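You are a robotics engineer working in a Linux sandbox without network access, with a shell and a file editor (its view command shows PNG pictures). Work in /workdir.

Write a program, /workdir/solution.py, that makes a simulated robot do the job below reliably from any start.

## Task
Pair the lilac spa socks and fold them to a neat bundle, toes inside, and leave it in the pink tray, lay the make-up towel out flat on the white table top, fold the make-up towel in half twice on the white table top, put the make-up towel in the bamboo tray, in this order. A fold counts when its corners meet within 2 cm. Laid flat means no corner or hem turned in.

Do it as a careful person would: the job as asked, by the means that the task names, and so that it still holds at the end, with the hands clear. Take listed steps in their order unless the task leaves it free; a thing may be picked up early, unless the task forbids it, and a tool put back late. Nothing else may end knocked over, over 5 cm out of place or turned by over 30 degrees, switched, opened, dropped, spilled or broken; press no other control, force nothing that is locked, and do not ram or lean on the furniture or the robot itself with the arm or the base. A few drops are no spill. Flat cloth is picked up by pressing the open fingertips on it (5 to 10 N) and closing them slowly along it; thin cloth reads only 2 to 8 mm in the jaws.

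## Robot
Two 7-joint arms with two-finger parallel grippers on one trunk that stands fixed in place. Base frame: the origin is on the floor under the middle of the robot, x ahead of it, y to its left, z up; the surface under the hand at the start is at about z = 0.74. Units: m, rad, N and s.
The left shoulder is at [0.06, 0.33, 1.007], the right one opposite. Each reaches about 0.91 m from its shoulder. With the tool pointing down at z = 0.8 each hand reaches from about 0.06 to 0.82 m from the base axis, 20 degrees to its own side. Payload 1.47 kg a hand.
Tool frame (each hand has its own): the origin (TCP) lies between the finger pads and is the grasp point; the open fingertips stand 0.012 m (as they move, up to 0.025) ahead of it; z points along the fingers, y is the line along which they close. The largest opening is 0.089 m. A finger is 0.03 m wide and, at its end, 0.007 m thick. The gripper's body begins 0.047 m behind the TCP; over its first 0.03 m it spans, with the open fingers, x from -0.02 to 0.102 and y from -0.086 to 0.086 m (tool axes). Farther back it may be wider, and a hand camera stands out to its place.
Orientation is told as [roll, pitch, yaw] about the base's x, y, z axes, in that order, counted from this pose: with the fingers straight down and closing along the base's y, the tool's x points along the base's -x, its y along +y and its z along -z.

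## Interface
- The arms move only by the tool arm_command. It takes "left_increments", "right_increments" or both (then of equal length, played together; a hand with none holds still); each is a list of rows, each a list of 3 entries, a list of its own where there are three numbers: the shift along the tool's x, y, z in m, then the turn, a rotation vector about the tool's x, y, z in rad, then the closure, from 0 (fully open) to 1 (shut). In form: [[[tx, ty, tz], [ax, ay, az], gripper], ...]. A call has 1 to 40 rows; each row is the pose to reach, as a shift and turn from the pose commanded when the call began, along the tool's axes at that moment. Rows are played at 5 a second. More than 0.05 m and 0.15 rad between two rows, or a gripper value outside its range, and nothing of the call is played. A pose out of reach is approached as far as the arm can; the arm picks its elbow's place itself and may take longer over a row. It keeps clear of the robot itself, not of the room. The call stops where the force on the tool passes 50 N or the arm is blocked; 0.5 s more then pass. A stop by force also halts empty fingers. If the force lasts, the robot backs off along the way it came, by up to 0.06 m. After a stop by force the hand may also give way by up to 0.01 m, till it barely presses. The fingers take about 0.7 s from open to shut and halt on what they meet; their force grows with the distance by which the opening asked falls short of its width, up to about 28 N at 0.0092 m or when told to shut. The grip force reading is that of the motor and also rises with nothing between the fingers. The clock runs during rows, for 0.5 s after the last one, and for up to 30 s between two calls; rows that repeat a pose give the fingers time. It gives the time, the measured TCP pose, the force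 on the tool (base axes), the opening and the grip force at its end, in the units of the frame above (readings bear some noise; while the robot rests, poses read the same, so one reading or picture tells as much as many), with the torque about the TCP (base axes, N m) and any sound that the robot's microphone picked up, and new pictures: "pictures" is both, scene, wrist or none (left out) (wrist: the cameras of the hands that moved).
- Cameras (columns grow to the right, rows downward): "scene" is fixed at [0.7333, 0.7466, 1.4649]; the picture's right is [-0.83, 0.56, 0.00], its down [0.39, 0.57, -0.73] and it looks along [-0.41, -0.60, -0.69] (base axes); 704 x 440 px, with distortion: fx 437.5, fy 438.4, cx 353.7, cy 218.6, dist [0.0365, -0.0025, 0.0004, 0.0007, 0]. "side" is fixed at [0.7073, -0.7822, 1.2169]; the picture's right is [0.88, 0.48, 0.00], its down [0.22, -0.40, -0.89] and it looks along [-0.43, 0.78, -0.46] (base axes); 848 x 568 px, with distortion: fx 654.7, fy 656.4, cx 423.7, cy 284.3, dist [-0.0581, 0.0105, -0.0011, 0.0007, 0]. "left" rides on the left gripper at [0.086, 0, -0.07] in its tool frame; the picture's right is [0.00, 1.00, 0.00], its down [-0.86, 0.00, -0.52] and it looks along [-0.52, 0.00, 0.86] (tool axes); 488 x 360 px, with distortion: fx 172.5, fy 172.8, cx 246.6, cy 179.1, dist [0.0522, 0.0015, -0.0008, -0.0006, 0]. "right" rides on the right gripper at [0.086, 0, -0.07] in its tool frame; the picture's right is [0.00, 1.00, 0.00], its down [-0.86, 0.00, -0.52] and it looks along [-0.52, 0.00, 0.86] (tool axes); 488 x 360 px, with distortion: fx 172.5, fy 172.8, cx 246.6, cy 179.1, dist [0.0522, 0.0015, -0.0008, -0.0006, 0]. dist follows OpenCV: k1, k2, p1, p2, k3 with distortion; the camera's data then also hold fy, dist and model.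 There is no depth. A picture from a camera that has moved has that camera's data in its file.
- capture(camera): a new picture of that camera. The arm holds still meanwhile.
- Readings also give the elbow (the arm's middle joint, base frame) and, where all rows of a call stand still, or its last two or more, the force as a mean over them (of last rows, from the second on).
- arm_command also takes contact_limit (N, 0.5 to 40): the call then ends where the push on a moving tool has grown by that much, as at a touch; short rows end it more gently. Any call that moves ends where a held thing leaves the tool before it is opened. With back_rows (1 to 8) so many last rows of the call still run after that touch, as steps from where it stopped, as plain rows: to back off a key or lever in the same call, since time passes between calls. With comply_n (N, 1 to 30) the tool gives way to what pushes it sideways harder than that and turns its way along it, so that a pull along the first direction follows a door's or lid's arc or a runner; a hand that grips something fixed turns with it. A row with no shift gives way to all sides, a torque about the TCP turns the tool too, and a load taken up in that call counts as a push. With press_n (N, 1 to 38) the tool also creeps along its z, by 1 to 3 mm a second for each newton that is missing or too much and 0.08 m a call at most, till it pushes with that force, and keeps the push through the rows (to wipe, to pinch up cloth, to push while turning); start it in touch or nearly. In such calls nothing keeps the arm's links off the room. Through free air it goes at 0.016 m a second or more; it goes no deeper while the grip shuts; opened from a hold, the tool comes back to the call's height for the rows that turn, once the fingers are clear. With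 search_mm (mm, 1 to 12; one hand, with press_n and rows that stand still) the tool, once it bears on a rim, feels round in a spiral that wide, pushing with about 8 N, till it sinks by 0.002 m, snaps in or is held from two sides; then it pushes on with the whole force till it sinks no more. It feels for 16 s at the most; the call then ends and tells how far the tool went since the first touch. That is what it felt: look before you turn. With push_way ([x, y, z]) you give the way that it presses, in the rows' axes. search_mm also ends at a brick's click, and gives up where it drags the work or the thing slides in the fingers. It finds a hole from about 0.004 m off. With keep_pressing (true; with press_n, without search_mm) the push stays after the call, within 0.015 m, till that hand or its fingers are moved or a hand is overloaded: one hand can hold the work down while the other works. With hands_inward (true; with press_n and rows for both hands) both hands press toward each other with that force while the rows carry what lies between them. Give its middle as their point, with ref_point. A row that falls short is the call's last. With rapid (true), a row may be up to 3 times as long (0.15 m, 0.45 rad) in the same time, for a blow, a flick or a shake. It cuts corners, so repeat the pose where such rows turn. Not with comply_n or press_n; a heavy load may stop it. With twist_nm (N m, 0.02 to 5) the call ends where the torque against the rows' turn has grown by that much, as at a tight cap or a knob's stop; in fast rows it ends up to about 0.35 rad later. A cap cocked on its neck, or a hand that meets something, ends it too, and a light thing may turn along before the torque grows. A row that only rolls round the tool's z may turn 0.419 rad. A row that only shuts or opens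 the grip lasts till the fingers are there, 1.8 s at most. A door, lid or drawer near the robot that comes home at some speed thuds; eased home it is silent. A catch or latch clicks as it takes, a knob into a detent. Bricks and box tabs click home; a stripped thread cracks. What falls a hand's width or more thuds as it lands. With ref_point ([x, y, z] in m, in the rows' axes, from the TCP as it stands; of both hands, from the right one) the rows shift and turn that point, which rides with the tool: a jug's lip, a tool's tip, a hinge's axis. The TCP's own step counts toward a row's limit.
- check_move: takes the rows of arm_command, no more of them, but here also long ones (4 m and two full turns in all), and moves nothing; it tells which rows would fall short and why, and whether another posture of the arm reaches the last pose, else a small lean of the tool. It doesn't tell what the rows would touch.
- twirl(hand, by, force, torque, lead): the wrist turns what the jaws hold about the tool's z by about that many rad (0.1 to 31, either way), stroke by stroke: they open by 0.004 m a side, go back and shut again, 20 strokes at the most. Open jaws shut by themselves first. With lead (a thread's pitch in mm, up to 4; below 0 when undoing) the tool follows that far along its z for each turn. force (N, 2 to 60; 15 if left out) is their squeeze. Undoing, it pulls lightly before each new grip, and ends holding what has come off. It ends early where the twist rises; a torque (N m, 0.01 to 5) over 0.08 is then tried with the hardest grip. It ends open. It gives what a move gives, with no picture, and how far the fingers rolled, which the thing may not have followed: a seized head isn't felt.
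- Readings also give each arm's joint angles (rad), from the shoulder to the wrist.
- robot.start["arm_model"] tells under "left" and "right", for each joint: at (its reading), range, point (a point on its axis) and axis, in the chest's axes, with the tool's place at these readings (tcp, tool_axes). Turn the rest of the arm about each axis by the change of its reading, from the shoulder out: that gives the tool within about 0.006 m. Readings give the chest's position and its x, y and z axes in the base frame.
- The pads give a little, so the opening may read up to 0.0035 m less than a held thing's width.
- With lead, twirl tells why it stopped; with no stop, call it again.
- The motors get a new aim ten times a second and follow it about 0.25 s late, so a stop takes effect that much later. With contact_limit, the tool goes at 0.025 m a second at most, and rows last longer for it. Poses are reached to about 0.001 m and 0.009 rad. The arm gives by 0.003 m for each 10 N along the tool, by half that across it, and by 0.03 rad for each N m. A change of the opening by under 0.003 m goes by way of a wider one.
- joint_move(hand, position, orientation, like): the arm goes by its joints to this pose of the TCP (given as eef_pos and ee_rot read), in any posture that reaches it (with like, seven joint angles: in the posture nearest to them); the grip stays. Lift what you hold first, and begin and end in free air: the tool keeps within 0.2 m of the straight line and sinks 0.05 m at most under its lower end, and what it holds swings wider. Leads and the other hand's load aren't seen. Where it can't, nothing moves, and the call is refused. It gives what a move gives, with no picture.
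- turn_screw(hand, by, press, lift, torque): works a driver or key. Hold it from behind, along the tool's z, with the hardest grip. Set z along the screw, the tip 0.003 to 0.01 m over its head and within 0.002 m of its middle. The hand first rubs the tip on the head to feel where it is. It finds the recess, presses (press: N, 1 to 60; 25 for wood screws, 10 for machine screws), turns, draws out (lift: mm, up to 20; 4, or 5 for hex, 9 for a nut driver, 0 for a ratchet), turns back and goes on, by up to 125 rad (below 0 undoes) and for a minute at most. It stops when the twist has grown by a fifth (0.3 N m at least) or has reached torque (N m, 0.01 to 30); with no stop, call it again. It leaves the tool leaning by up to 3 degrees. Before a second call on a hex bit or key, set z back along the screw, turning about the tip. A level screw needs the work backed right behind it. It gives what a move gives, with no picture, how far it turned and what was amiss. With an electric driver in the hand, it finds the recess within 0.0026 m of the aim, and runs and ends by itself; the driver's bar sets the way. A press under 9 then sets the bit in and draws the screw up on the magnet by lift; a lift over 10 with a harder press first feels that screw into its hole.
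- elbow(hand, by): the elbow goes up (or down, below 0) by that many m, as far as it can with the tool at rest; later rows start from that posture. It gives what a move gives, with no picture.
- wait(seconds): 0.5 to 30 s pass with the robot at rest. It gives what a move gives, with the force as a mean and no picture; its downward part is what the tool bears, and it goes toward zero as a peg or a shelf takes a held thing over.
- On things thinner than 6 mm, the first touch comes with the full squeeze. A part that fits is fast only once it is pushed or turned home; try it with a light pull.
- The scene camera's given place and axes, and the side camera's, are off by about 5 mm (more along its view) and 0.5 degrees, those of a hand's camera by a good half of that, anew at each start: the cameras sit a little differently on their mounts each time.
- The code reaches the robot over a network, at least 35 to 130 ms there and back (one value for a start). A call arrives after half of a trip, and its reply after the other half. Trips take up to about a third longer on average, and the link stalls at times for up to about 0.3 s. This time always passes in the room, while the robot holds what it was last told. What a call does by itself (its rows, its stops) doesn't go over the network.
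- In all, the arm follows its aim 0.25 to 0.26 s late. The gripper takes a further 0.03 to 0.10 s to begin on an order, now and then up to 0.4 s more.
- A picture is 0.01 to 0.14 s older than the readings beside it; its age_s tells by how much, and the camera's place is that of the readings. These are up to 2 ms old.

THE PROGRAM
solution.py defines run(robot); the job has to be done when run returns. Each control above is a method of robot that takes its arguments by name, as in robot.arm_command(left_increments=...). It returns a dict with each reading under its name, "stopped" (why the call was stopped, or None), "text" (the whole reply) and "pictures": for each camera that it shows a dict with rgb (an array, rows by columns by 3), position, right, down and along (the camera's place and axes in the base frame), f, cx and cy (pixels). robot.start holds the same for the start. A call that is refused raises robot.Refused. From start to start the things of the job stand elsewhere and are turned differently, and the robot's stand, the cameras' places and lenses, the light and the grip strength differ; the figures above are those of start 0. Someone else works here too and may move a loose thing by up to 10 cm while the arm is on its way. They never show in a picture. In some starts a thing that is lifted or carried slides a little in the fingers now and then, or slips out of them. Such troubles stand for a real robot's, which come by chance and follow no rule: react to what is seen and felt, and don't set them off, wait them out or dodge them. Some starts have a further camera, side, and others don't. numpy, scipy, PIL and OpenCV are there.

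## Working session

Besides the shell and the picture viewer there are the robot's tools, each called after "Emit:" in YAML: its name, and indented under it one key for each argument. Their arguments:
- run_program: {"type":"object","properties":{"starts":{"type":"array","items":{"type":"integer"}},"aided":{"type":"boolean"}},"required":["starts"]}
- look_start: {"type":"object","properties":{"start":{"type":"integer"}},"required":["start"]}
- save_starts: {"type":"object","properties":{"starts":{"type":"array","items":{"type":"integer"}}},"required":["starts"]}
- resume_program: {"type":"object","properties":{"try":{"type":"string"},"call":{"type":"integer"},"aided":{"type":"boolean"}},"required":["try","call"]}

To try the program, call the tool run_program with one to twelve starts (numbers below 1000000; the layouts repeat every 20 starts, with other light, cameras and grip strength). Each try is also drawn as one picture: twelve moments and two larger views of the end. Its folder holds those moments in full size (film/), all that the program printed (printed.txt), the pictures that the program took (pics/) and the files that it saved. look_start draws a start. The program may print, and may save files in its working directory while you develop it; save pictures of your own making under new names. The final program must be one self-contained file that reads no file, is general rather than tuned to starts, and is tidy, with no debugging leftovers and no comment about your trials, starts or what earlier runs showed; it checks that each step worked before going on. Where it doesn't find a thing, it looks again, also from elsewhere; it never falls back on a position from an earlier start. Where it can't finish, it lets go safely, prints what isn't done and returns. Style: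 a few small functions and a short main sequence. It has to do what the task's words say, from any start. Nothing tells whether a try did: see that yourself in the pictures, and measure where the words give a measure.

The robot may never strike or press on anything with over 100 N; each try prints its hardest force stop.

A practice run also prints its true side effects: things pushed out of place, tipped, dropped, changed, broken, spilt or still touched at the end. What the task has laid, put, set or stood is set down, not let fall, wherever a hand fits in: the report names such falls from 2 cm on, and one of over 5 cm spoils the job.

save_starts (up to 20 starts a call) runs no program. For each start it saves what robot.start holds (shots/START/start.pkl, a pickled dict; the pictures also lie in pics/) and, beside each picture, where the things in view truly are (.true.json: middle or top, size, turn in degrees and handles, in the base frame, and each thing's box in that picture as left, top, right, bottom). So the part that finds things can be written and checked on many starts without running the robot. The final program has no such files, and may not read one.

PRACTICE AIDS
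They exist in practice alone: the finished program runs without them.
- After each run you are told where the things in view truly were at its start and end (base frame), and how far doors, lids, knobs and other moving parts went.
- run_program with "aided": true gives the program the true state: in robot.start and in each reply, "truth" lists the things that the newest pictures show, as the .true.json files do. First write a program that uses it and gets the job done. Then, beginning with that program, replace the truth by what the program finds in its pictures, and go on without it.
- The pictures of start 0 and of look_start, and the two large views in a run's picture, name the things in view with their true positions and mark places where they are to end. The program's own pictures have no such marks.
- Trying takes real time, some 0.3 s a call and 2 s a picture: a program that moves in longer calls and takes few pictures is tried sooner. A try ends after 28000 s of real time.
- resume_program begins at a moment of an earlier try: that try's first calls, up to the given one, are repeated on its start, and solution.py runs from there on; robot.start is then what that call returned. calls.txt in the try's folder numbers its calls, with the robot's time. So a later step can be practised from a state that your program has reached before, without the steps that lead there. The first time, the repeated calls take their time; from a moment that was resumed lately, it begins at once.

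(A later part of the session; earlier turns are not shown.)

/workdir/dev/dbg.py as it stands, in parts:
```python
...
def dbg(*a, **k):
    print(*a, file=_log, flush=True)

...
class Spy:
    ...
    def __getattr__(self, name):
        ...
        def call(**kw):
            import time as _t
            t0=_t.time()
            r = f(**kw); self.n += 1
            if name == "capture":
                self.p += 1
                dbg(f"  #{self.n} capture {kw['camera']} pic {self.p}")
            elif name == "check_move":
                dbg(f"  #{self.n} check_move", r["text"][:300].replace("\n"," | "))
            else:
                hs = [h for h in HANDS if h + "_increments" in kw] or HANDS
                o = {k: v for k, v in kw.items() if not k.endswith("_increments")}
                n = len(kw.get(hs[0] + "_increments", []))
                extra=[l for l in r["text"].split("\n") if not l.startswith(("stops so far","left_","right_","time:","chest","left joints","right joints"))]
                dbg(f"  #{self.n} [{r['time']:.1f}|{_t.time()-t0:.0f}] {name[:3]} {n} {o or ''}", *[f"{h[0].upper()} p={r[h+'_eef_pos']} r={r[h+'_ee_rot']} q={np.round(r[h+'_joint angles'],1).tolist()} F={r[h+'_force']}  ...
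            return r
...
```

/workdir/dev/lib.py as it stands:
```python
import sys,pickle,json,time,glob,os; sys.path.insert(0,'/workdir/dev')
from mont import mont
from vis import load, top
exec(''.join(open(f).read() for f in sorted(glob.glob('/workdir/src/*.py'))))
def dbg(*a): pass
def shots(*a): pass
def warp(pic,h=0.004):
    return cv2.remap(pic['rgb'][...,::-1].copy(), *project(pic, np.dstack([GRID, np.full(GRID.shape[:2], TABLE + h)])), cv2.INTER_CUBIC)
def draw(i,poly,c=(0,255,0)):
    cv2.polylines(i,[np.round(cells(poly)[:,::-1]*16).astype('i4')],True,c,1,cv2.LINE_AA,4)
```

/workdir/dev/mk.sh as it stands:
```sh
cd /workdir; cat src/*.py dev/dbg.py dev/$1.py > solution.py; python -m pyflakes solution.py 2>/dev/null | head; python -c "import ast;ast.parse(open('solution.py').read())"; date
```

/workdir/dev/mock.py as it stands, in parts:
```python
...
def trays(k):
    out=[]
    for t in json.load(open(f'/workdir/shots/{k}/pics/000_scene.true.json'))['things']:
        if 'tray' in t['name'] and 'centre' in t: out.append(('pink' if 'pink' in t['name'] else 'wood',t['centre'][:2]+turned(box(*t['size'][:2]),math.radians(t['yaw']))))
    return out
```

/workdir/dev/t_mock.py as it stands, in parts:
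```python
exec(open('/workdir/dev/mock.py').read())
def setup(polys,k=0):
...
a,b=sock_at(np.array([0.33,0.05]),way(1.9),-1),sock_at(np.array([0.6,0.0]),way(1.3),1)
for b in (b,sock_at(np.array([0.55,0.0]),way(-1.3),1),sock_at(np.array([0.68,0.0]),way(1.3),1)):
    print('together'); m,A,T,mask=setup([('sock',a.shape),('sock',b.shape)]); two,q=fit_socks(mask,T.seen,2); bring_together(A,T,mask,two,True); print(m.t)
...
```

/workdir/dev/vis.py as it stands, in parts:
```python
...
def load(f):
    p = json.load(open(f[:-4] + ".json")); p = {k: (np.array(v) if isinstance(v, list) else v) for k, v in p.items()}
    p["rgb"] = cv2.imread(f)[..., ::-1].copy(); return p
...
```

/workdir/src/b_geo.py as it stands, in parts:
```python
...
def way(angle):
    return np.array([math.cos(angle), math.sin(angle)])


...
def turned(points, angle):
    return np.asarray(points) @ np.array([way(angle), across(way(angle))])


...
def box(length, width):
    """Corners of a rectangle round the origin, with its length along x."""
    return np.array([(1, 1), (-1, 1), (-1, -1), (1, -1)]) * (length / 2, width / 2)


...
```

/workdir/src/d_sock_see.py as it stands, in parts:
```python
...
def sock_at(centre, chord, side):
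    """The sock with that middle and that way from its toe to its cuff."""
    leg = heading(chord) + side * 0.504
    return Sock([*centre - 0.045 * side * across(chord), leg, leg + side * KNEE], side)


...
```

```bash
cd /workdir; python - <<'E'
s=open('dev/mock.py').read()
s=s.replace("""    for t in json.load(open(f'/workdir/shots/{k}/pics/000_scene.true.json'))['things']:
""","""    for t in {t['name']:t for f in glob.glob(f'/workdir/shots/{k}/pics/*.true.json') for t in json.load(open(f))['things'] if 'centre' in t}.values():
""")
open('dev/mock.py','w').write(s)
s=open('dev/t_mock.py').read()
s=s.replace("for b in (b,","for b in (sock_at(np.array([0.55,-0.05]),way(1.3),1),")
open('dev/t_mock.py','w').write(s)
E
time python dev/t_mock.py 2>&1 | cut -c1-160 | grep -v 'UNMOVED\|THICK'
```

```text
together
    BASE? [ 0.55 -0.05] 0.087
28.4
together
    BASE? [ 0.549 -0.   ] 0.027
    BASE? [0.329 0.05 ] 0.039
35.400000000000006
together
    BASE? [0.329 0.05 ] 0.039
    BASE? [0.68 0.  ] 0.037
28.6
fold
38.99999999999999
stow
    TRAY pink 1.18 [0.324 0.38 ] 94
    TRAY pink 0.94 [0.312 0.38 ] 94
29.0
towel
    FLAT? [0.289 0.29  0.446 0.447]
0.132012 [(90.58883236678176, np.float64(0.0015598512526170142)), (86.71478176072245, np.float64(0.0016540192349440235)), (91.55535517666246, np.float64(0.00148
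22.999999999999996
    ROOM [ 0.502 -0.104]
    PAIR 0.894298917525011
    SPAN 0.48886855635408133
50.800000000000004
across
23.6
stow 0
    TRAY wood 1.11 [0.56  0.368] 90
    TRAY wood 1.04 [0.568 0.376] 90
31.599999999999998
stow 2
    TRAY wood 0.1 [0.912 0.028] -2
    TRAY wood 0.1 [0.952 0.168] -2
    TRAY wood 0.1 [ 0.176 -0.104] -2
Traceback (most recent call last):
  File "/workdir/dev/t_mock.py", line 14, in <module>
    print('stow',k); m,A,T,mask=setup([('towel',np.array([0.57,0.06])+turned(box(0.225,0.145),1.5))],k); stow_towel(A,mask,Patch(mask)); print(m.t)
                                                                                                         ~~~~~~~~~~^^^^^^^^^^^^^^^^^^^^
  File "<string>", line 1022, in stow_towel
  File "<string>", line 780, in locate_tray
Mishap: the wood tray isn't to be seen
real	0m19.162s
user	0m18.842s
sys	0m0.789s
```

```bash
cd /workdir; python - <<'E'
import json,glob
for k in range(20):
    o={}
    for f in glob.glob(f'/workdir/shots/{k}/pics/*.true.json'):
        for t in json.load(open(f))['things']:
            if 'tray' in t['name']: o[t['name'][:4]]=((t.get('centre') or t.get('top'))[:2],t['yaw'])
    print(k,o)
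E
python - <<'E'
s=open('/workdir/dev/mock.py').read()
s=s.replace("""json.load(open(f))['things'] if 'centre' in t}.values():""","""json.load(open(f))['things']}.values():""").replace("""if 'tray' in t['name'] and 'centre' in t: out.append(('pink' if 'pink' in t['name'] else 'wood',t['centre'][:2]+turned(box(*t['size'][:2]),math.radians(t['yaw']))))""","""if 'tray' in t['name']:
            c='pink' if 'pink' in t['name'] else 'wood'; out.append((c,(t.get('centre') or t['top'])[:2]+turned(box(*TRAYS[c]),math.radians(t['yaw']))))""")
open('/workdir/dev/mock.py','w').write(s)
E
python dev/t_mock.py 2>&1 | cut -c1-160 | grep -v 'UNMOVED\|THICK' | tail -32
```

```text
0 {'pink': ([0.316, 0.382], -83.0), 'bamb': ([0.569, 0.375], -90.0)}
1 {'pink': ([0.357, 0.403], -109.0), 'bamb': ([0.772, 0.425], -84.0)}
2 {'pink': ([0.41, 0.383], -92.0), 'bamb': ([0.836, 0.583], 107.0)}
3 {'pink': ([0.361, 0.381], -85.0), 'bamb': ([0.619, 0.375], -90.0)}
4 {'pink': ([0.379, 0.394], -92.0), 'bamb': ([0.619, 0.425], -90.0)}
5 {'pink': ([0.332, 0.287], -92.0), 'bamb': ([0.574, 0.326], -91.0)}
6 {'pink': ([0.354, 0.369], -76.0), 'bamb': ([0.797, 0.491], -117.0)}
7 {'pink': ([0.372, 0.402], -102.0), 'bamb': ([0.77, 0.42], 123.0)}
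8 {'pink': ([0.37, 0.374], -96.0), 'bamb': ([0.755, 0.486], -91.0)}
9 {'pink': ([0.319, 0.4], -87.0), 'bamb': ([0.569, 0.425], -90.0)}
10 {'pink': ([0.35, 0.438], -88.0), 'bamb': ([0.619, 0.475], -90.0)}
11 {'pink': ([0.315, 0.428], -95.0), 'bamb': ([0.569, 0.425], -90.0)}
12 {'pink': ([0.35, 0.409], -90.0), 'bamb': ([0.625, 0.433], -92.0)}
13 {'pink': ([0.371, 0.422], -86.0), 'bamb': ([0.619, 0.425], -90.0)}
14 {'pink': ([0.34, 0.474], -106.0), 'bamb': ([0.704, 0.654], -81.0)}
15 {'pink': ([0.32, 0.311], -92.0), 'bamb': ([0.764, 0.478], -105.0)}
16 {'pink': ([0.315, 0.375], -89.0), 'bamb': ([0.578, 0.378], -93.0)}
17 {'pink': ([0.384, 0.408], -78.0), 'bamb': ([0.781, 0.485], -16.0)}
18 {'pink': ([0.301, 0.375], -89.0), 'bamb': ([0.577, 0.383], -92.0)}
19 {'pink': ([0.452, 0.338], -124.0), 'bamb': ([0.813, 0.493], 33.0)}
stow 0
    TRAY wood 1.11 [0.56  0.368] 90
    TRAY wood 1.04 [0.568 0.376] 90
31.599999999999998
stow 2
    TRAY wood 1.01 [0.816 0.572] 110
    TRAY wood 1.07 [0.836 0.588] 110
33.4
stow 17
    TRAY wood 1.06 [0.768 0.476] 160
    TRAY wood 1.05 [0.78  0.492] 160
32.6
stow 19
    TRAY wood 1.05 [0.8   0.484] 38
    TRAY wood 0.96 [0.812 0.496] 38
34.6
stow 6
    TRAY wood 1.02 [0.784 0.484] 70
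    TRAY wood 0.94 [0.78  0.492] 66
35.0
open
    ROOM [ 0.502 -0.104]
    PAIR 17.41367677384224
    TIP [ 0.46 -0.03  0.93] 0.52
    TIP [ 0.46 -0.03  0.93] 0.52
    SPAN 0.5800000000000001
    HUMPS [([0.36, -0.387], 0.569, 92, np.float64(0.001)), ([0.467, -0.22], 0.405, 90, np.float64(0.002)), ([0.3, -0.113], 0.31, 92, np.float64(0.002)), ([0.194
no further corner of the towel shows
79.60000000000001
untangle
    TIP [ 0.46 -0.03  0.93] 0.52
48.4
```

```bash
cd /workdir; python - <<'E'
s=open('dev/dbg.py').read()
s=s.replace("""pic {self.p}")
""","""pic {self.p}", *([(t['name'][:4], t.get('centre'), t.get('corners'), t.get('top_z'), t.get('yaw')) for t in r.get('truth', []) if 'centre' in t and ('sock' in t['name'] or 'towel' in t['name'] or 'tray' in t['name'])]))
""")
open('dev/dbg.py','w').write(s)
E
sh dev/mk.sh socks
```

```text
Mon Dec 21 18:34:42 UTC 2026
```

Emit:
run_program:
  starts: [40,41,42,43,44,45,48,50,51,55,57,59]
  aided: true

```text
start 40: the program ran to its end; ended at 116 s after 87 calls; force stops 0; side effects: none; picture: runs/010_start40/film.png
truly, at the start (base frame, m): pink tray top [0.316, 0.382, 0.746], turned -83.0 degrees; lilac spa sock middle [0.583, -0.013, 0.743]; lilac spa sock middle [0.325, 0.016, 0.743]; make-up towel middle [0.328, -0.29, 0.761]; white table top top [0.584, -0.1, 0.74], turned -90.0 degrees; bamboo tray top [0.569, 0.375, 0.746], turned -90.0 degrees; bamboo tray middle [0.569, 0.375, 0.757], turned -90.0 degrees; pink tray middle [0.316, 0.382, 0.757], turned -83.0 degrees
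truly, at the end (base frame, m): pink tray top [0.316, 0.382, 0.746], turned -83.0 degrees; lilac spa sock middle [0.292, 0.388, 0.761]; lilac spa sock middle [0.291, 0.387, 0.763]; make-up towel middle [0.328, -0.29, 0.761]; white table top top [0.584, -0.1, 0.74], turned -90.0 degrees; bamboo tray top [0.569, 0.375, 0.746], turned -90.0 degrees; folded blue t-shirt middle [0.388, -0.584, 0.769], turned -89.0 degrees; folded grey t-shirt middle [0.405, -0.579, 0.749], turned -91.0 degrees; bamboo tray middle [0.569, 0.375, 0.757], turned -90.0 degrees; pink tray middle [0.316, 0.382, 0.757], turned -83.0 degrees
True

start 41: the program ran to its end; ended at 116 s after 87 calls; force stops 0; side effects: none; picture: runs/010_start41/film.png
truly, at the start (base frame, m): pink tray top [0.357, 0.403, 0.746], turned -109.0 degrees; lilac spa sock middle [0.535, 0.038, 0.743]; lilac spa sock middle [0.373, 0.011, 0.743]; make-up towel middle [0.355, -0.297, 0.761]; white table top top [0.584, -0.1, 0.74], turned -90.0 degrees; bamboo tray top [0.772, 0.425, 0.746], turned -84.0 degrees; pink tray middle [0.357, 0.403, 0.757], turned -109.0 degrees
truly, at the end (base frame, m): pink tray top [0.357, 0.403, 0.746], turned -109.0 degrees; lilac spa sock middle [0.391, 0.4, 0.768]; lilac spa sock middle [0.378, 0.396, 0.771]; make-up towel middle [0.355, -0.297, 0.761]; white table top top [0.584, -0.1, 0.74], turned -90.0 degrees; bamboo tray top [0.772, 0.425, 0.746], turned -84.0 degrees; folded blue t-shirt middle [0.388, -0.584, 0.769], turned -89.0 degrees; folded grey t-shirt middle [0.405, -0.579, 0.749], turned -91.0 degrees; pink tray middle [0.357, 0.403, 0.757], turned -109.0 degrees
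True

start 42: the program ran to its end; ended at 214 s after 142 calls; force stops 0; side effects: none; picture: runs/010_start42/film.png
truly, at the start (base frame, m): pink tray top [0.41, 0.383, 0.746], turned -92.0 degrees; lilac spa sock middle [0.633, 0.057, 0.743]; lilac spa sock middle [0.376, 0.061, 0.743]; make-up towel middle [0.399, -0.264, 0.761]; white table top top [0.634, -0.05, 0.74], turned -90.0 degrees; bamboo tray top [0.836, 0.583, 0.746], turned 107.0 degrees; pink tray middle [0.41, 0.383, 0.757], turned -92.0 degrees
truly, at the end (base frame, m): pink tray top [0.41, 0.383, 0.746], turned -92.0 degrees; lilac spa sock middle [0.426, 0.384, 0.762]; lilac spa sock middle [0.422, 0.382, 0.763]; make-up towel middle [0.399, -0.264, 0.761]; white table top top [0.634, -0.05, 0.74], turned -90.0 degrees; bamboo tray top [0.836, 0.583, 0.746], turned 107.0 degrees; folded blue t-shirt middle [0.438, -0.534, 0.769], turned -89.0 degrees; folded grey t-shirt middle [0.455, -0.529, 0.749], turned -91.0 degrees; pink tray middle [0.41, 0.383, 0.757], turned -92.0 degrees
True

start 43: the program ran to its end; ended at 687 s after 318 calls; force stops 0; side effects: none; picture: runs/010_start43/film.png
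truly, at the start (base frame, m): pink tray top [0.361, 0.381, 0.746], turned -85.0 degrees; lilac spa sock middle [0.424, 0.012, 0.743]; lilac spa sock middle [0.634, 0.017, 0.743]; make-up towel middle [0.44, -0.282, 0.762]; white table top top [0.634, -0.1, 0.74], turned -90.0 degrees; bamboo tray top [0.619, 0.375, 0.746], turned -90.0 degrees; folded blue t-shirt middle [0.438, -0.584, 0.769], turned -89.0 degrees; folded grey t-shirt middle [0.455, -0.579, 0.749], turned -91.0 degrees; pink tray middle [0.361, 0.381, 0.757], turned -85.0 degrees; green t-shirt middle [0.762, -0.54, 0.785]
truly, at the end (base frame, m): pink tray top [0.361, 0.381, 0.746], turned -85.0 degrees; lilac spa sock middle [0.374, 0.001, 0.751]; lilac spa sock middle [0.634, 0.017, 0.743]; make-up towel middle [0.44, -0.282, 0.762]; white table top top [0.634, -0.1, 0.74], turned -90.0 degrees; bamboo tray top [0.619, 0.375, 0.746], turned -90.0 degrees; pink tray middle [0.361, 0.381, 0.757], turned -85.0 degrees; bamboo tray middle [0.619, 0.375, 0.757], turned -90.0 degrees
False

start 44: the program ran to its end; ended at 159 s after 106 calls; force stops 0; side effects: none; picture: runs/010_start44/film.png
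truly, at the start (base frame, m): pink tray top [0.379, 0.394, 0.746], turned -92.0 degrees; lilac spa sock middle [0.336, 0.062, 0.743]; lilac spa sock middle [0.614, 0.103, 0.743]; make-up towel middle [0.384, -0.246, 0.761]; white table top top [0.634, -0.05, 0.74], turned -90.0 degrees; bamboo tray top [0.619, 0.425, 0.746], turned -90.0 degrees; pink tray middle [0.379, 0.394, 0.757], turned -92.0 degrees
truly, at the end (base frame, m): pink tray top [0.379, 0.394, 0.746], turned -92.0 degrees; lilac spa sock middle [0.379, 0.392, 0.761]; lilac spa sock middle [0.367, 0.394, 0.762]; make-up towel middle [0.384, -0.246, 0.761]; white table top top [0.634, -0.05, 0.74], turned -90.0 degrees; bamboo tray top [0.619, 0.425, 0.746], turned -90.0 degrees; folded blue t-shirt middle [0.438, -0.534, 0.769], turned -89.0 degrees; folded grey t-shirt middle [0.455, -0.529, 0.749], turned -91.0 degrees; pink tray middle [0.379, 0.394, 0.757], turned -92.0 degrees; bamboo tray middle [0.619, 0.425, 0.757], turned -90.0 degrees
True

start 45: the program ran to its end; ended at 116 s after 87 calls; force stops 0; side effects: none; picture: runs/010_start45/film.png
truly, at the start (base frame, m): pink tray top [0.332, 0.287, 0.746], turned -92.0 degrees; lilac spa sock middle [0.373, -0.049, 0.743]; lilac spa sock middle [0.584, -0.047, 0.743]; make-up towel middle [0.348, -0.364, 0.762]; white table top top [0.584, -0.15, 0.74], turned -90.0 degrees; bamboo tray top [0.574, 0.326, 0.746], turned -91.0 degrees; pink tray middle [0.332, 0.287, 0.757], turned -92.0 degrees; bamboo tray middle [0.574, 0.326, 0.757], turned -91.0 degrees; folded blue t-shirt middle [0.388, -0.634, 0.769], turned -89.0 degrees; folded grey t-shirt middle [0.405, -0.629, 0.749], turned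 -91.0 degrees
truly, at the end (base frame, m): pink tray top [0.332, 0.287, 0.746], turned -92.0 degrees; lilac spa sock middle [0.314, 0.287, 0.759]; lilac spa sock middle [0.312, 0.283, 0.759]; make-up towel middle [0.348, -0.364, 0.762]; white table top top [0.584, -0.15, 0.74], turned -90.0 degrees; bamboo tray top [0.574, 0.326, 0.746], turned -91.0 degrees; folded blue t-shirt middle [0.388, -0.634, 0.769], turned -89.0 degrees; folded grey t-shirt middle [0.405, -0.629, 0.749], turned -91.0 degrees; bamboo tray middle [0.574, 0.326, 0.757], turned -91.0 degrees; pink tray middle [0.332, 0.287, 0.757], turned -92.0 degrees
True

start 48: the program ran to its end; ended at 149 s after 105 calls; force stops 0; side effects: none; picture: runs/010_start48/film.png
truly, at the start (base frame, m): pink tray top [0.37, 0.374, 0.746], turned -96.0 degrees; lilac spa sock middle [0.324, 0.071, 0.743]; lilac spa sock middle [0.584, 0.1, 0.743]; make-up towel middle [0.362, -0.248, 0.761]; white table top top [0.584, -0.05, 0.74], turned -90.0 degrees; bamboo tray top [0.756, 0.486, 0.746], turned -91.0 degrees; pink tray middle [0.37, 0.374, 0.757], turned -96.0 degrees; green t-shirt middle [0.712, -0.491, 0.785]; folded blue t-shirt middle [0.388, -0.534, 0.769], turned -89.0 degrees; folded grey t-shirt middle [0.405, -0.529, 0.749], turned -91.0 degrees
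truly, at the end (base frame, m): pink tray top [0.37, 0.374, 0.746], turned -96.0 degrees; lilac spa sock middle [0.357, 0.365, 0.759]; lilac spa sock middle [0.354, 0.364, 0.758]; make-up towel middle [0.362, -0.248, 0.761]; white table top top [0.584, -0.05, 0.74], turned -90.0 degrees; bamboo tray top [0.756, 0.486, 0.746], turned -91.0 degrees; folded blue t-shirt middle [0.388, -0.534, 0.769], turned -89.0 degrees; folded grey t-shirt middle [0.405, -0.529, 0.749], turned -91.0 degrees; pink tray middle [0.37, 0.374, 0.757], turned -96.0 degrees
True

start 50: the program ran to its end; ended at 157 s after 105 calls; force stops 0; side effects: none; picture: runs/010_start50/film.png
truly, at the start (base frame, m): pink tray top [0.35, 0.438, 0.746], turned -88.0 degrees; lilac spa sock middle [0.341, 0.145, 0.743]; lilac spa sock middle [0.585, 0.097, 0.743]; make-up towel middle [0.422, -0.197, 0.762]; white table top top [0.634, 0.0, 0.74], turned -90.0 degrees; bamboo tray top [0.619, 0.475, 0.746], turned -90.0 degrees; pink tray middle [0.35, 0.438, 0.757], turned -88.0 degrees; folded blue t-shirt middle [0.438, -0.484, 0.769], turned -89.0 degrees; folded grey t-shirt middle [0.455, -0.479, 0.749], turned -91.0 degrees
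truly, at the end (base frame, m): pink tray top [0.35, 0.438, 0.746], turned -88.0 degrees; lilac spa sock middle [0.323, 0.437, 0.765]; lilac spa sock middle [0.315, 0.439, 0.763]; make-up towel middle [0.422, -0.197, 0.762]; white table top top [0.634, 0.0, 0.74], turned -90.0 degrees; bamboo tray top [0.619, 0.475, 0.746], turned -90.0 degrees; folded blue t-shirt middle [0.438, -0.484, 0.769], turned -89.0 degrees; folded grey t-shirt middle [0.455, -0.479, 0.749], turned -91.0 degrees; pink tray middle [0.35, 0.438, 0.757], turned -88.0 degrees
True

start 51: the program ran to its end; ended at 645 s after 298 calls; force stops 0; side effects: none; picture: runs/010_start51/film.png
truly, at the start (base frame, m): pink tray top [0.315, 0.428, 0.746], turned -95.0 degrees; lilac spa sock middle [0.584, 0.079, 0.742]; lilac spa sock middle [0.573, 0.105, 0.744]; make-up towel middle [0.332, -0.243, 0.761]; white table top top [0.584, -0.05, 0.74], turned -90.0 degrees; bamboo tray top [0.569, 0.425, 0.746], turned -90.0 degrees; pink tray middle [0.315, 0.428, 0.757], turned -95.0 degrees; bamboo tray middle [0.569, 0.425, 0.757], turned -90.0 degrees
truly, at the end (base frame, m): pink tray top [0.315, 0.428, 0.746], turned -95.0 degrees; lilac spa sock middle [0.509, -0.021, 0.752]; lilac spa sock middle [0.371, 0.086, 0.746]; make-up towel middle [0.332, -0.243, 0.761]; white table top top [0.584, -0.05, 0.74], turned -90.0 degrees; bamboo tray top [0.569, 0.425, 0.746], turned -90.0 degrees; folded blue t-shirt middle [0.388, -0.534, 0.769], turned -89.0 degrees; folded grey t-shirt middle [0.405, -0.529, 0.749], turned -91.0 degrees; bamboo tray middle [0.569, 0.425, 0.757], turned -90.0 degrees; pink tray middle [0.315, 0.428, 0.757], turned -95.0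 degrees
False

start 55: the program ran to its end; ended at 533 s after 245 calls; force stops 0; side effects: none; picture: runs/010_start55/film.png
truly, at the start (base frame, m): pink tray top [0.32, 0.311, 0.746], turned -92.0 degrees; lilac spa sock middle [0.534, -0.043, 0.742]; lilac spa sock middle [0.574, 0.002, 0.744]; make-up towel middle [0.315, -0.356, 0.761]; white table top top [0.584, -0.15, 0.74], turned -90.0 degrees; bamboo tray top [0.764, 0.478, 0.746], turned -105.0 degrees; pink tray middle [0.32, 0.311, 0.757], turned -92.0 degrees
truly, at the end (base frame, m): pink tray top [0.32, 0.311, 0.746], turned -92.0 degrees; lilac spa sock middle [0.534, -0.043, 0.742]; lilac spa sock middle [0.327, 0.03, 0.749]; make-up towel middle [0.315, -0.356, 0.761]; white table top top [0.584, -0.15, 0.74], turned -90.0 degrees; bamboo tray top [0.764, 0.478, 0.746], turned -105.0 degrees; pink tray middle [0.32, 0.311, 0.757], turned -92.0 degrees; folded blue t-shirt middle [0.388, -0.634, 0.769], turned -89.0 degrees; folded grey t-shirt middle [0.405, -0.629, 0.749], turned -91.0 degrees
False

start 57: the program ran to its end; ended at 119 s after 87 calls; force stops 0; side effects: none; picture: runs/010_start57/film.png
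truly, at the start (base frame, m): pink tray top [0.384, 0.408, 0.746], turned -78.0 degrees; lilac spa sock middle [0.534, 0.021, 0.743]; lilac spa sock middle [0.325, 0.04, 0.743]; make-up towel middle [0.37, -0.287, 0.761]; white table top top [0.584, -0.1, 0.74], turned -90.0 degrees; bamboo tray top [0.781, 0.485, 0.746], turned -16.0 degrees; pink tray middle [0.384, 0.408, 0.757], turned -78.0 degrees
truly, at the end (base frame, m): pink tray top [0.384, 0.408, 0.746], turned -78.0 degrees; lilac spa sock middle [0.394, 0.408, 0.759]; lilac spa sock middle [0.393, 0.408, 0.759]; make-up towel middle [0.37, -0.287, 0.761]; white table top top [0.584, -0.1, 0.74], turned -90.0 degrees; bamboo tray top [0.781, 0.485, 0.746], turned -16.0 degrees; folded blue t-shirt middle [0.388, -0.584, 0.769], turned -89.0 degrees; folded grey t-shirt middle [0.405, -0.579, 0.749], turned -91.0 degrees; pink tray middle [0.384, 0.408, 0.757], turned -78.0 degrees
True

start 59: the program ran to its end; ended at 259 s after 151 calls; force stops 0; side effects: none; picture: runs/010_start59/film.png
truly, at the start (base frame, m): pink tray top [0.452, 0.338, 0.746], turned -124.0 degrees; lilac spa sock middle [0.584, -0.031, 0.743]; lilac spa sock middle [0.423, -0.034, 0.743]; make-up towel middle [0.38, -0.348, 0.762]; white table top top [0.634, -0.15, 0.74], turned -90.0 degrees; bamboo tray top [0.813, 0.493, 0.746], turned 33.0 degrees; pink tray middle [0.452, 0.338, 0.757], turned -124.0 degrees; folded blue t-shirt middle [0.438, -0.634, 0.769], turned -89.0 degrees; folded grey t-shirt middle [0.455, -0.629, 0.749], turned -91.0 degrees
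truly, at the end (base frame, m): pink tray top [0.452, 0.338, 0.746], turned -124.0 degrees; lilac spa sock middle [0.57, -0.027, 0.752]; lilac spa sock middle [0.577, -0.031, 0.751]; make-up towel middle [0.38, -0.348, 0.762]; white table top top [0.634, -0.15, 0.74], turned -90.0 degrees; bamboo tray top [0.813, 0.493, 0.746], turned 33.0 degrees; folded blue t-shirt middle [0.438, -0.634, 0.769], turned -89.0 degrees; folded grey t-shirt middle [0.455, -0.629, 0.749], turned -91.0 degrees; pink tray middle [0.452, 0.338, 0.757], turned -124.0 degrees
False
```

```bash
cd /workdir; for s in 40 41 42 43 44 45 48 50 51 55 57 59; do echo "== $s"; grep -v '^  #' runs/010_start$s/log.txt | grep -v 'UNMOVED' | cut -c1-150 | awk '{printf "%s | ", $0} /^LOOK/{}' | sed 's/| LOOK/\nLOOK/g' | head -9 | cut -c1-420; echo; done
```

```text
== 40
LOOK 4 0 0.064 0.379 0.152 0.49 [([0.275, 0.0], -1, 112)] | TWO 0.92 [([0.274, 0.001], -1, 112), ([0.636, -0.025], 1, 70)] | BASE? [ 0.594 -0.01 ] 0.055 | THICK 0.0038 0.004 | THICK 0.0039 0.004 
LOOK 24 0 0.0322 0.383 0.151 0.927 [([0.63, -0.021], 1, 72)] | THICK 0.0084 0.008 
LOOK 44 1 0.0236 0.29 0.12 0.65 [([0.627, -0.022], 1, 71)] | THICK 0.0084 0.008 
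LOOK 64 2 0.0152 0.169 0.112 0.0 [] | TRAY pink 1.34 [0.316 0.388] 94 | THICK 0.0232 0.024 | TRAY pink 0.74 [0.316 0.388] 94 | TRAY pink 0.86 [0.316 0.388] 94 | 

== 41
LOOK 4 0 0.0642 0.397 0.352 0.502 [([0.484, 0.02], -1, 113)] | TWO 0.943 [([0.485, 0.021], -1, 112), ([0.427, -0.001], 1, 69)] | BASE? [0.527 0.038] 0.114 | THICK 0.0047 0.004 | THICK 0.0043 0.004 
LOOK 24 0 0.0346 0.38 0.158 0.952 [([0.49, 0.024], -1, 112)] | THICK 0.0075 0.008 
LOOK 44 1 0.0268 0.29 0.132 0.7 [([0.491, 0.022], -1, 113)] | THICK 0.0084 0.008 
LOOK 64 2 0.0189 0.187 0.125 0.0 [] | TRAY pink 1.35 [0.364 0.404] 69 | THICK 0.022 0.024 | TRAY pink 0.64 [0.364 0.396] 153 | TRAY pink 0.91 [0.364 0.404] 69 | 

== 42
LOOK 4 0 0.0669 0.376 0.157 0.487 [([0.325, 0.045], -1, 113)] | TWO 0.963 [([0.683, 0.043], 1, 71), ([0.325, 0.045], -1, 113)] | BASE? [0.366 0.063] 0.041 | BASE? [0.64  0.058] 0.108 | THICK 0.0047 0.004 
LOOK 22 0 0.0638 0.376 0.157 0.514 [([0.683, 0.042], 1, 71)] | TWO 0.914 [([0.683, 0.043], 1, 71), ([0.381, 0.035], -1, 91)] | BASE? [0.426 0.036] 0.035 | BASE? [0.64  0.058] 0.109 | THICK 0.0045 0.004 
LOOK 40 0 0.0638 0.378 0.158 0.516 [([0.683, 0.043], 1, 71)] | TWO 0.914 [([0.683, 0.043], 1, 71), ([0.381, 0.077], -1, 80)] | BASE? [0.425 0.069] 0.038 | BASE? [0.64  0.058] 0.105 | THICK 0.0046 0.004 
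LOOK 58 0 0.0615 0.376 0.158 0.533 [([0.683, 0.042], 1, 71)] | TWO 0.873 [([0.683, 0.043], 1, 71), ([0.387, 0.027], -1, 100)] | BASE? [0.432 0.035] 0.05 | THICK 0.0047 0.004 | THICK 0.0045 0.004 
LOOK 78 0 0.0314 0.382 0.121 0.864 [([0.394, 0.03], -1, 99)] | THICK 0.0079 0.008 
LOOK 98 1 0.0228 0.264 0.113 0.604 [([0.4, 0.023], -1, 103)] | THICK 0.0082 0.008 
LOOK 118 2 0.0158 0.14 0.132 0.0 [] | TRAY pink 1.37 [0.408 0.384] 88 | THICK 0.0223 0.024 | TRAY pink 0.85 [0.412 0.384] 88 | TRAY pink 0.98 [0.408 0.384] 88 | 

== 43
LOOK 4 0 0.0661 0.379 0.155 0.491 [([0.476, 0.006], 1, 80)] | TWO 0.949 [([0.476, 0.006], 1, 80), ([0.684, 0.012], 1, 81)] | BASE? [0.431 0.014] 0.037 | BASE? [0.64 0.02] 0.02 | THICK 0.0048 0.004 
LOOK 23 0 0.0582 0.382 0.154 0.549 [([0.684, 0.012], 1, 81)] | TWO 0.826 [([0.684, 0.012], 1, 81), ([0.387, 0.028], -1, 90)] | TIP [ 0.465 -0.05   1.14 ] 0.31 
LOOK 51 0 0.0476 0.382 0.154 0.666 [([0.684, 0.012], 1, 80)] | TWO 0.64 [([0.682, 0.011], 1, 81), ([0.684, 0.009], -1, -100)] | TIP [ 0.47  -0.064  1.144] 0.306 
LOOK 78 0 0.0502 0.381 0.154 0.633 [([0.684, 0.012], 1, 80)] | TWO 0.523 [([0.686, 0.013], 1, 80), ([0.681, 0.005], -1, -119)] | TIP [ 0.464 -0.071  1.176] 0.274 
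LOOK 105 0 0.0503 0.382 0.154 0.628 [([0.684, 0.012], 1, 80)] | TWO 0.601 [([0.686, 0.013], 1, 80), ([0.681, 0.006], -1, -99)] | TIP [ 0.447 -0.028  1.152] 0.298 
LOOK 133 0 0.0512 0.382 0.154 0.625 [([0.684, 0.012], 1, 80)] | TWO 0.491 [([0.684, 0.012], 1, 81), ([0.668, 0.029], -1, -123)] | TIP [ 0.429 -0.019  1.156] 0.294 
LOOK 160 0 0.0548 0.382 0.155 0.579 [([0.684, 0.012], 1, 80)] | TWO 0.558 [([0.687, 0.013], 1, 80), ([0.68, 0.005], -1, -99)] | TIP [ 0.456 -0.071  1.164] 0.286 
LOOK 187 0 0.0512 0.381 0.154 0.621 [([0.684, 0.012], 1, 81)] | TWO 0.6 [([0.684, 0.013], 1, 81), ([0.683, 0.012], -1, -99)] | TIP [ 0.436 -0.025  1.144] 0.306 
LOOK 213 0 0.0561 0.382 0.154 0.575 [([0.684, 0.012], 1, 80)] | TWO 0.792 [([0.684, 0.012], 1, 80), ([0.423, -0.035], 1, 90)] | TIP [ 0.445 -0.04   1.136] 0.314 

== 44
LOOK 4 0 0.0649 0.376 0.157 0.488 [([0.566, 0.123], 1, -119)] | TWO 0.934 [([0.567, 0.124], 1, -119), ([0.292, 0.083], 1, -118)] | BASE? [0.606 0.102] 0.039 | BASE? [0.332 0.062] 0.037 | THICK 0.0044 0.004 
LOOK 23 0 0.0612 0.374 0.155 0.504 [([0.292, 0.083], 1, -118)] | TWO 0.872 [([0.292, 0.082], 1, -118), ([0.618, 0.024], -1, -87)] | BASE? [0.573 0.021] 0.059 | THICK 0.0041 0.004 | THICK 0.0045 0.004 
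LOOK 43 0 0.0334 0.387 0.136 0.892 [([0.604, 0.006], -1, -90)] | THICK 0.0084 0.008 
LOOK 63 1 0.0265 0.281 0.126 0.68 [([0.605, 0.017], 1, 99)] | THICK 0.0082 0.008 
LOOK 83 2 0.0174 0.162 0.124 0.0 [] | TRAY pink 1.34 [0.384 0.392] 88 | THICK 0.0232 0.024 | TRAY pink 0.75 [0.384 0.396] 86 | TRAY pink 0.91 [0.384 0.392] 88 | 

== 45
LOOK 4 0 0.0675 0.38 0.159 0.499 [([0.43, -0.037], -1, -73)] | TWO 0.958 [([0.43, -0.037], -1, -73), ([0.639, -0.04], -1, -77)] | BASE? [ 0.596 -0.05 ] 0.06 | THICK 0.0042 0.004 | THICK 0.0053 0.004 
LOOK 24 0 0.0342 0.386 0.158 0.973 [([0.638, -0.04], -1, -77)] | THICK 0.0085 0.008 
LOOK 44 1 0.0249 0.29 0.123 0.687 [([0.636, -0.039], -1, -76)] | THICK 0.0081 0.008 
LOOK 64 2 0.0167 0.179 0.115 0.0 [] | TRAY pink 1.23 [0.336 0.284] 86 | THICK 0.0233 0.024 | TRAY pink 0.69 [0.332 0.288] 86 | TRAY pink 0.75 [0.336 0.284] 86 | 

== 48
LOOK 4 0 0.0648 0.383 0.153 0.494 [([0.273, 0.078], 1, -101)] | TWO 0.932 [([0.273, 0.078], 1, -101), ([0.632, 0.109], -1, -76)] | BASE? [0.589 0.098] 0.044 | BASE? [0.317 0.069] 0.022 | THICK 0.0043 0.004 
LOOK 22 0 0.0621 0.383 0.153 0.514 [([0.273, 0.078], 1, -101)] | TWO 0.888 [([0.273, 0.078], 1, -101), ([0.623, 0.025], -1, -98)] | BASE? [0.579 0.031] 0.081 | THICK 0.0036 0.004 | THICK 0.004 0.004 
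LOOK 42 0 0.0314 0.383 0.14 0.898 [([0.613, 0.027], -1, -99)] | THICK 0.0081 0.008 
LOOK 62 1 0.0242 0.286 0.116 0.673 [([0.609, 0.031], -1, -97)] | THICK 0.0084 0.008 
LOOK 82 2 0.0156 0.164 0.112 0.0 [] | TRAY pink 1.34 [0.372 0.372] 86 | THICK 0.0238 0.024 | TRAY pink 0.7 [0.372 0.376] 86 | TRAY pink 0.85 [0.372 0.372] 86 | 

== 50
LOOK 4 0 0.0684 0.382 0.158 0.492 [([0.531, 0.088], -1, 108)] | TWO 0.977 [([0.531, 0.088], -1, 108), ([0.29, 0.168], 1, -117)] | BASE? [0.574 0.101] 0.046 | BASE? [0.33  0.147] 0.059 | THICK 0.0062 0.004 
LOOK 22 0 0.0649 0.381 0.157 0.518 [([0.29, 0.168], 1, -118)] | TWO 0.927 [([0.29, 0.168], 1, -117), ([0.657, 0.095], -1, -74)] | BASE? [0.614 0.083] 0.072 | THICK 0.0041 0.004 | THICK 0.0045 0.004 
LOOK 42 0 0.0328 0.386 0.148 0.937 [([0.651, 0.094], -1, -71)] | THICK 0.0083 0.008 
LOOK 62 1 0.0254 0.297 0.127 0.72 [([0.649, 0.096], -1, -69)] | THICK 0.0085 0.008 
LOOK 82 2 0.0169 0.175 0.117 0.0 [] | TRAY pink 1.34 [0.348 0.44 ] 92 | THICK 0.0227 0.024 | TRAY pink 0.72 [0.352 0.444] 90 | TRAY pink 0.88 [0.352 0.44 ] 92 | 

== 51
LOOK 4 0 0.0583 0.372 0.207 0.57 [([0.524, 0.121], 1, -119)] | TWO 0.972 [([0.632, 0.084], -1, -79), ([0.525, 0.125], 1, -120)] | THICK 0.004 0.004 
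LOOK 22 0 0.061 0.38 0.156 0.534 [([0.633, 0.084], -1, -79)] | TWO 0.861 [([0.633, 0.084], -1, -79), ([0.329, 0.069], -1, 83)] | BASE? [0.589 0.075] 0.023 | BASE? [0.373 0.063] 0.026 | THICK 0.0046 0.004 
LOOK 40 0 0.0529 0.351 0.115 0.339 [([0.331, 0.065], -1, 106)] | TWO 0.727 [([0.329, 0.069], -1, 83), ([0.54, -0.112], -1, 111)] | TIP [ 0.452 -0.041  1.272] 0.178 
LOOK 66 0 0.0436 0.351 0.115 0.509 [([0.328, 0.067], -1, 88)] | TWO 0.606 [([0.328, 0.067], -1, 84), ([0.396, 0.081], 1, -145)] | TIP [ 0.435 -0.008  1.172] 0.278 
LOOK 92 0 0.0446 0.351 0.115 0.489 [([0.326, 0.061], -1, 88)] | TWO 0.413 [([0.331, 0.069], -1, 98), ([0.335, -0.026], 1, -73)] | TIP [ 0.45  -0.056  1.12 ] 0.33 
LOOK 119 0 0.0458 0.352 0.115 0.486 [([0.327, 0.066], -1, 88)] | TWO 0.704 [([0.33, 0.07], 1, -100), ([0.496, 0.113], -1, -28)] | TIP [ 0.457 -0.041  1.256] 0.194 
LOOK 146 0 0.0425 0.351 0.116 0.524 [([0.328, 0.067], -1, 88)] | TWO 0.603 [([0.336, 0.064], -1, 119), ([0.34, 0.113], 1, -105)] | TIP [0.476 0.014 1.188] 0.262 
LOOK 173 0 0.0446 0.351 0.115 0.459 [([0.327, 0.063], -1, 94)] | TWO 0.714 [([0.328, 0.069], -1, 93), ([0.486, -0.084], -1, -48)] | TIP [ 0.468 -0.018  1.136] 0.314 
LOOK 199 0 0.0449 0.351 0.115 0.523 [([0.338, 0.11], 1, -105)] | TWO 0.586 [([0.329, 0.068], 1, -76), ([0.351, -0.049], 1, -57)] | TIP [ 0.51  -0.033  1.172] 0.278 

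== 55
LOOK 4 0 0.049 0.374 0.212 0.687 [([0.522, 0.032], 1, -120)] | TWO 0.944 [([0.524, 0.032], 1, -120), ([0.487, -0.047], -1, 103)] | THICK 0.0129 0.004 | MISHAP the fingers caught no cloth 
LOOK 18 0 0.0495 0.379 0.214 0.679 [([0.528, 0.035], 1, -120)] | TWO 0.942 [([0.53, 0.034], 1, -120), ([0.488, -0.047], -1, 103)] | THICK 0.0135 0.004 | MISHAP the fingers caught no cloth 
LOOK 32 0 0.0503 0.385 0.217 0.671 [([0.534, 0.038], 1, -121)] | TWO 0.945 [([0.535, 0.036], 1, -120), ([0.487, -0.047], -1, 103)] | THICK 0.013 0.004 | MISHAP the fingers caught no cloth 
LOOK 46 0 0.051 0.391 0.22 0.656 [([0.54, 0.041], 1, -121)] | TWO 0.944 [([0.541, 0.041], 1, -121), ([0.487, -0.047], -1, 103)] | THICK 0.0151 0.004 | MISHAP the fingers caught no cloth 
LOOK 60 0 0.052 0.395 0.224 0.644 [([0.546, 0.046], 1, -122)] | TWO 0.951 [([0.547, 0.044], 1, -122), ([0.487, -0.044], -1, 102)] | THICK 0.0147 0.004 | MISHAP the fingers caught no cloth 
LOOK 74 0 0.0527 0.399 0.228 0.635 [([0.546, 0.044], -1, 61)] | TWO 0.937 [([0.554, 0.051], -1, 58), ([0.487, -0.047], -1, 103)] | THICK 0.0038 0.004 
LOOK 92 0 0.057 0.377 0.151 0.512 [([0.481, -0.047], -1, 103)] | TWO 0.81 [([0.484, -0.048], -1, 103), ([0.299, -0.038], 1, -98)] | TIP [ 0.518 -0.025  1.2  ] 0.25 
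LOOK 119 0 0.0511 0.379 0.151 0.57 [([0.48, -0.047], -1, 102)] | TWO 0.693 [([0.481, -0.047], -1, 102), ([0.344, -0.006], -1, 130)] | TIP [ 0.437 -0.032  1.152] 0.298 
LOOK 145 0 0.0511 0.379 0.151 0.572 [([0.48, -0.047], -1, 102)] | TWO 0.537 [([0.48, -0.054], 1, -78), ([0.488, -0.047], -1, 103)] | TIP [0.452 0.025 1.192] 0.258 

== 57
LOOK 4 0 0.0653 0.375 0.156 0.486 [([0.28, 0.023], -1, 112)] | TWO 0.94 [([0.484, 0.011], -1, 105), ([0.279, 0.023], -1, 111)] | BASE? [0.528 0.023] 0.126 | THICK 0.0044 0.004 | THICK 0.004 0.004 
LOOK 24 0 0.0331 0.374 0.157 0.952 [([0.486, 0.011], -1, 106)] | THICK 0.0076 0.008 
LOOK 44 1 0.0243 0.284 0.125 0.666 [([0.491, 0.007], -1, 108)] | THICK 0.0081 0.008 
LOOK 64 2 0.0151 0.158 0.119 0.0 [] | TRAY pink 1.38 [0.38  0.404] 102 | THICK 0.0222 0.024 | TRAY pink 0.77 [0.384 0.404] 102 | TRAY pink 0.94 [0.38  0.404] 102 | 

== 59
LOOK 4 0 0.0666 0.368 0.355 0.503 [([0.532, -0.036], -1, 101)] | TWO 0.972 [([0.477, -0.046], 1, 72), ([0.532, -0.036], -1, 101)] | BASE? [ 0.434 -0.032] 0.035 | BASE? [ 0.576 -0.027] 0.122 | THICK 0.0046 0.004 | THICK 0.0047 0.004 
LOOK 24 0 0.0356 0.383 0.156 0.954 [([0.539, -0.031], -1, 100)] | THICK 0.0081 0.008 
LOOK 44 1 0.0272 0.293 0.131 0.693 [([0.539, -0.032], -1, 100)] | THICK 0.0083 0.008 
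LOOK 64 2 0.0195 0.185 0.131 0.0 [] | TRAY pink 1.27 [0.456 0.336] 53 | MISHAP out of reach 
LOOK 74 2 0.0194 0.185 0.131 0.0 [] | TRAY pink 1.27 [0.456 0.336] 53 | MISHAP out of reach 
LOOK 84 2 0.0192 0.184 0.13 0.0 [] | TRAY pink 1.27 [0.456 0.336] 53 | MISHAP out of reach 
LOOK 94 2 0.0194 0.184 0.131 0.0 [] | TRAY pink 1.27 [0.456 0.336] 53 | MISHAP out of reach 
LOOK 104 2 0.0191 0.185 0.129 0.0 [] | TRAY pink 1.27 [0.456 0.336] 53 | MISHAP out of reach 
LOOK 114 2 0.0193 0.184 0.131 0.0 [] | TRAY pink 1.27 [0.456 0.336] 53 | MISHAP out of reach 
```

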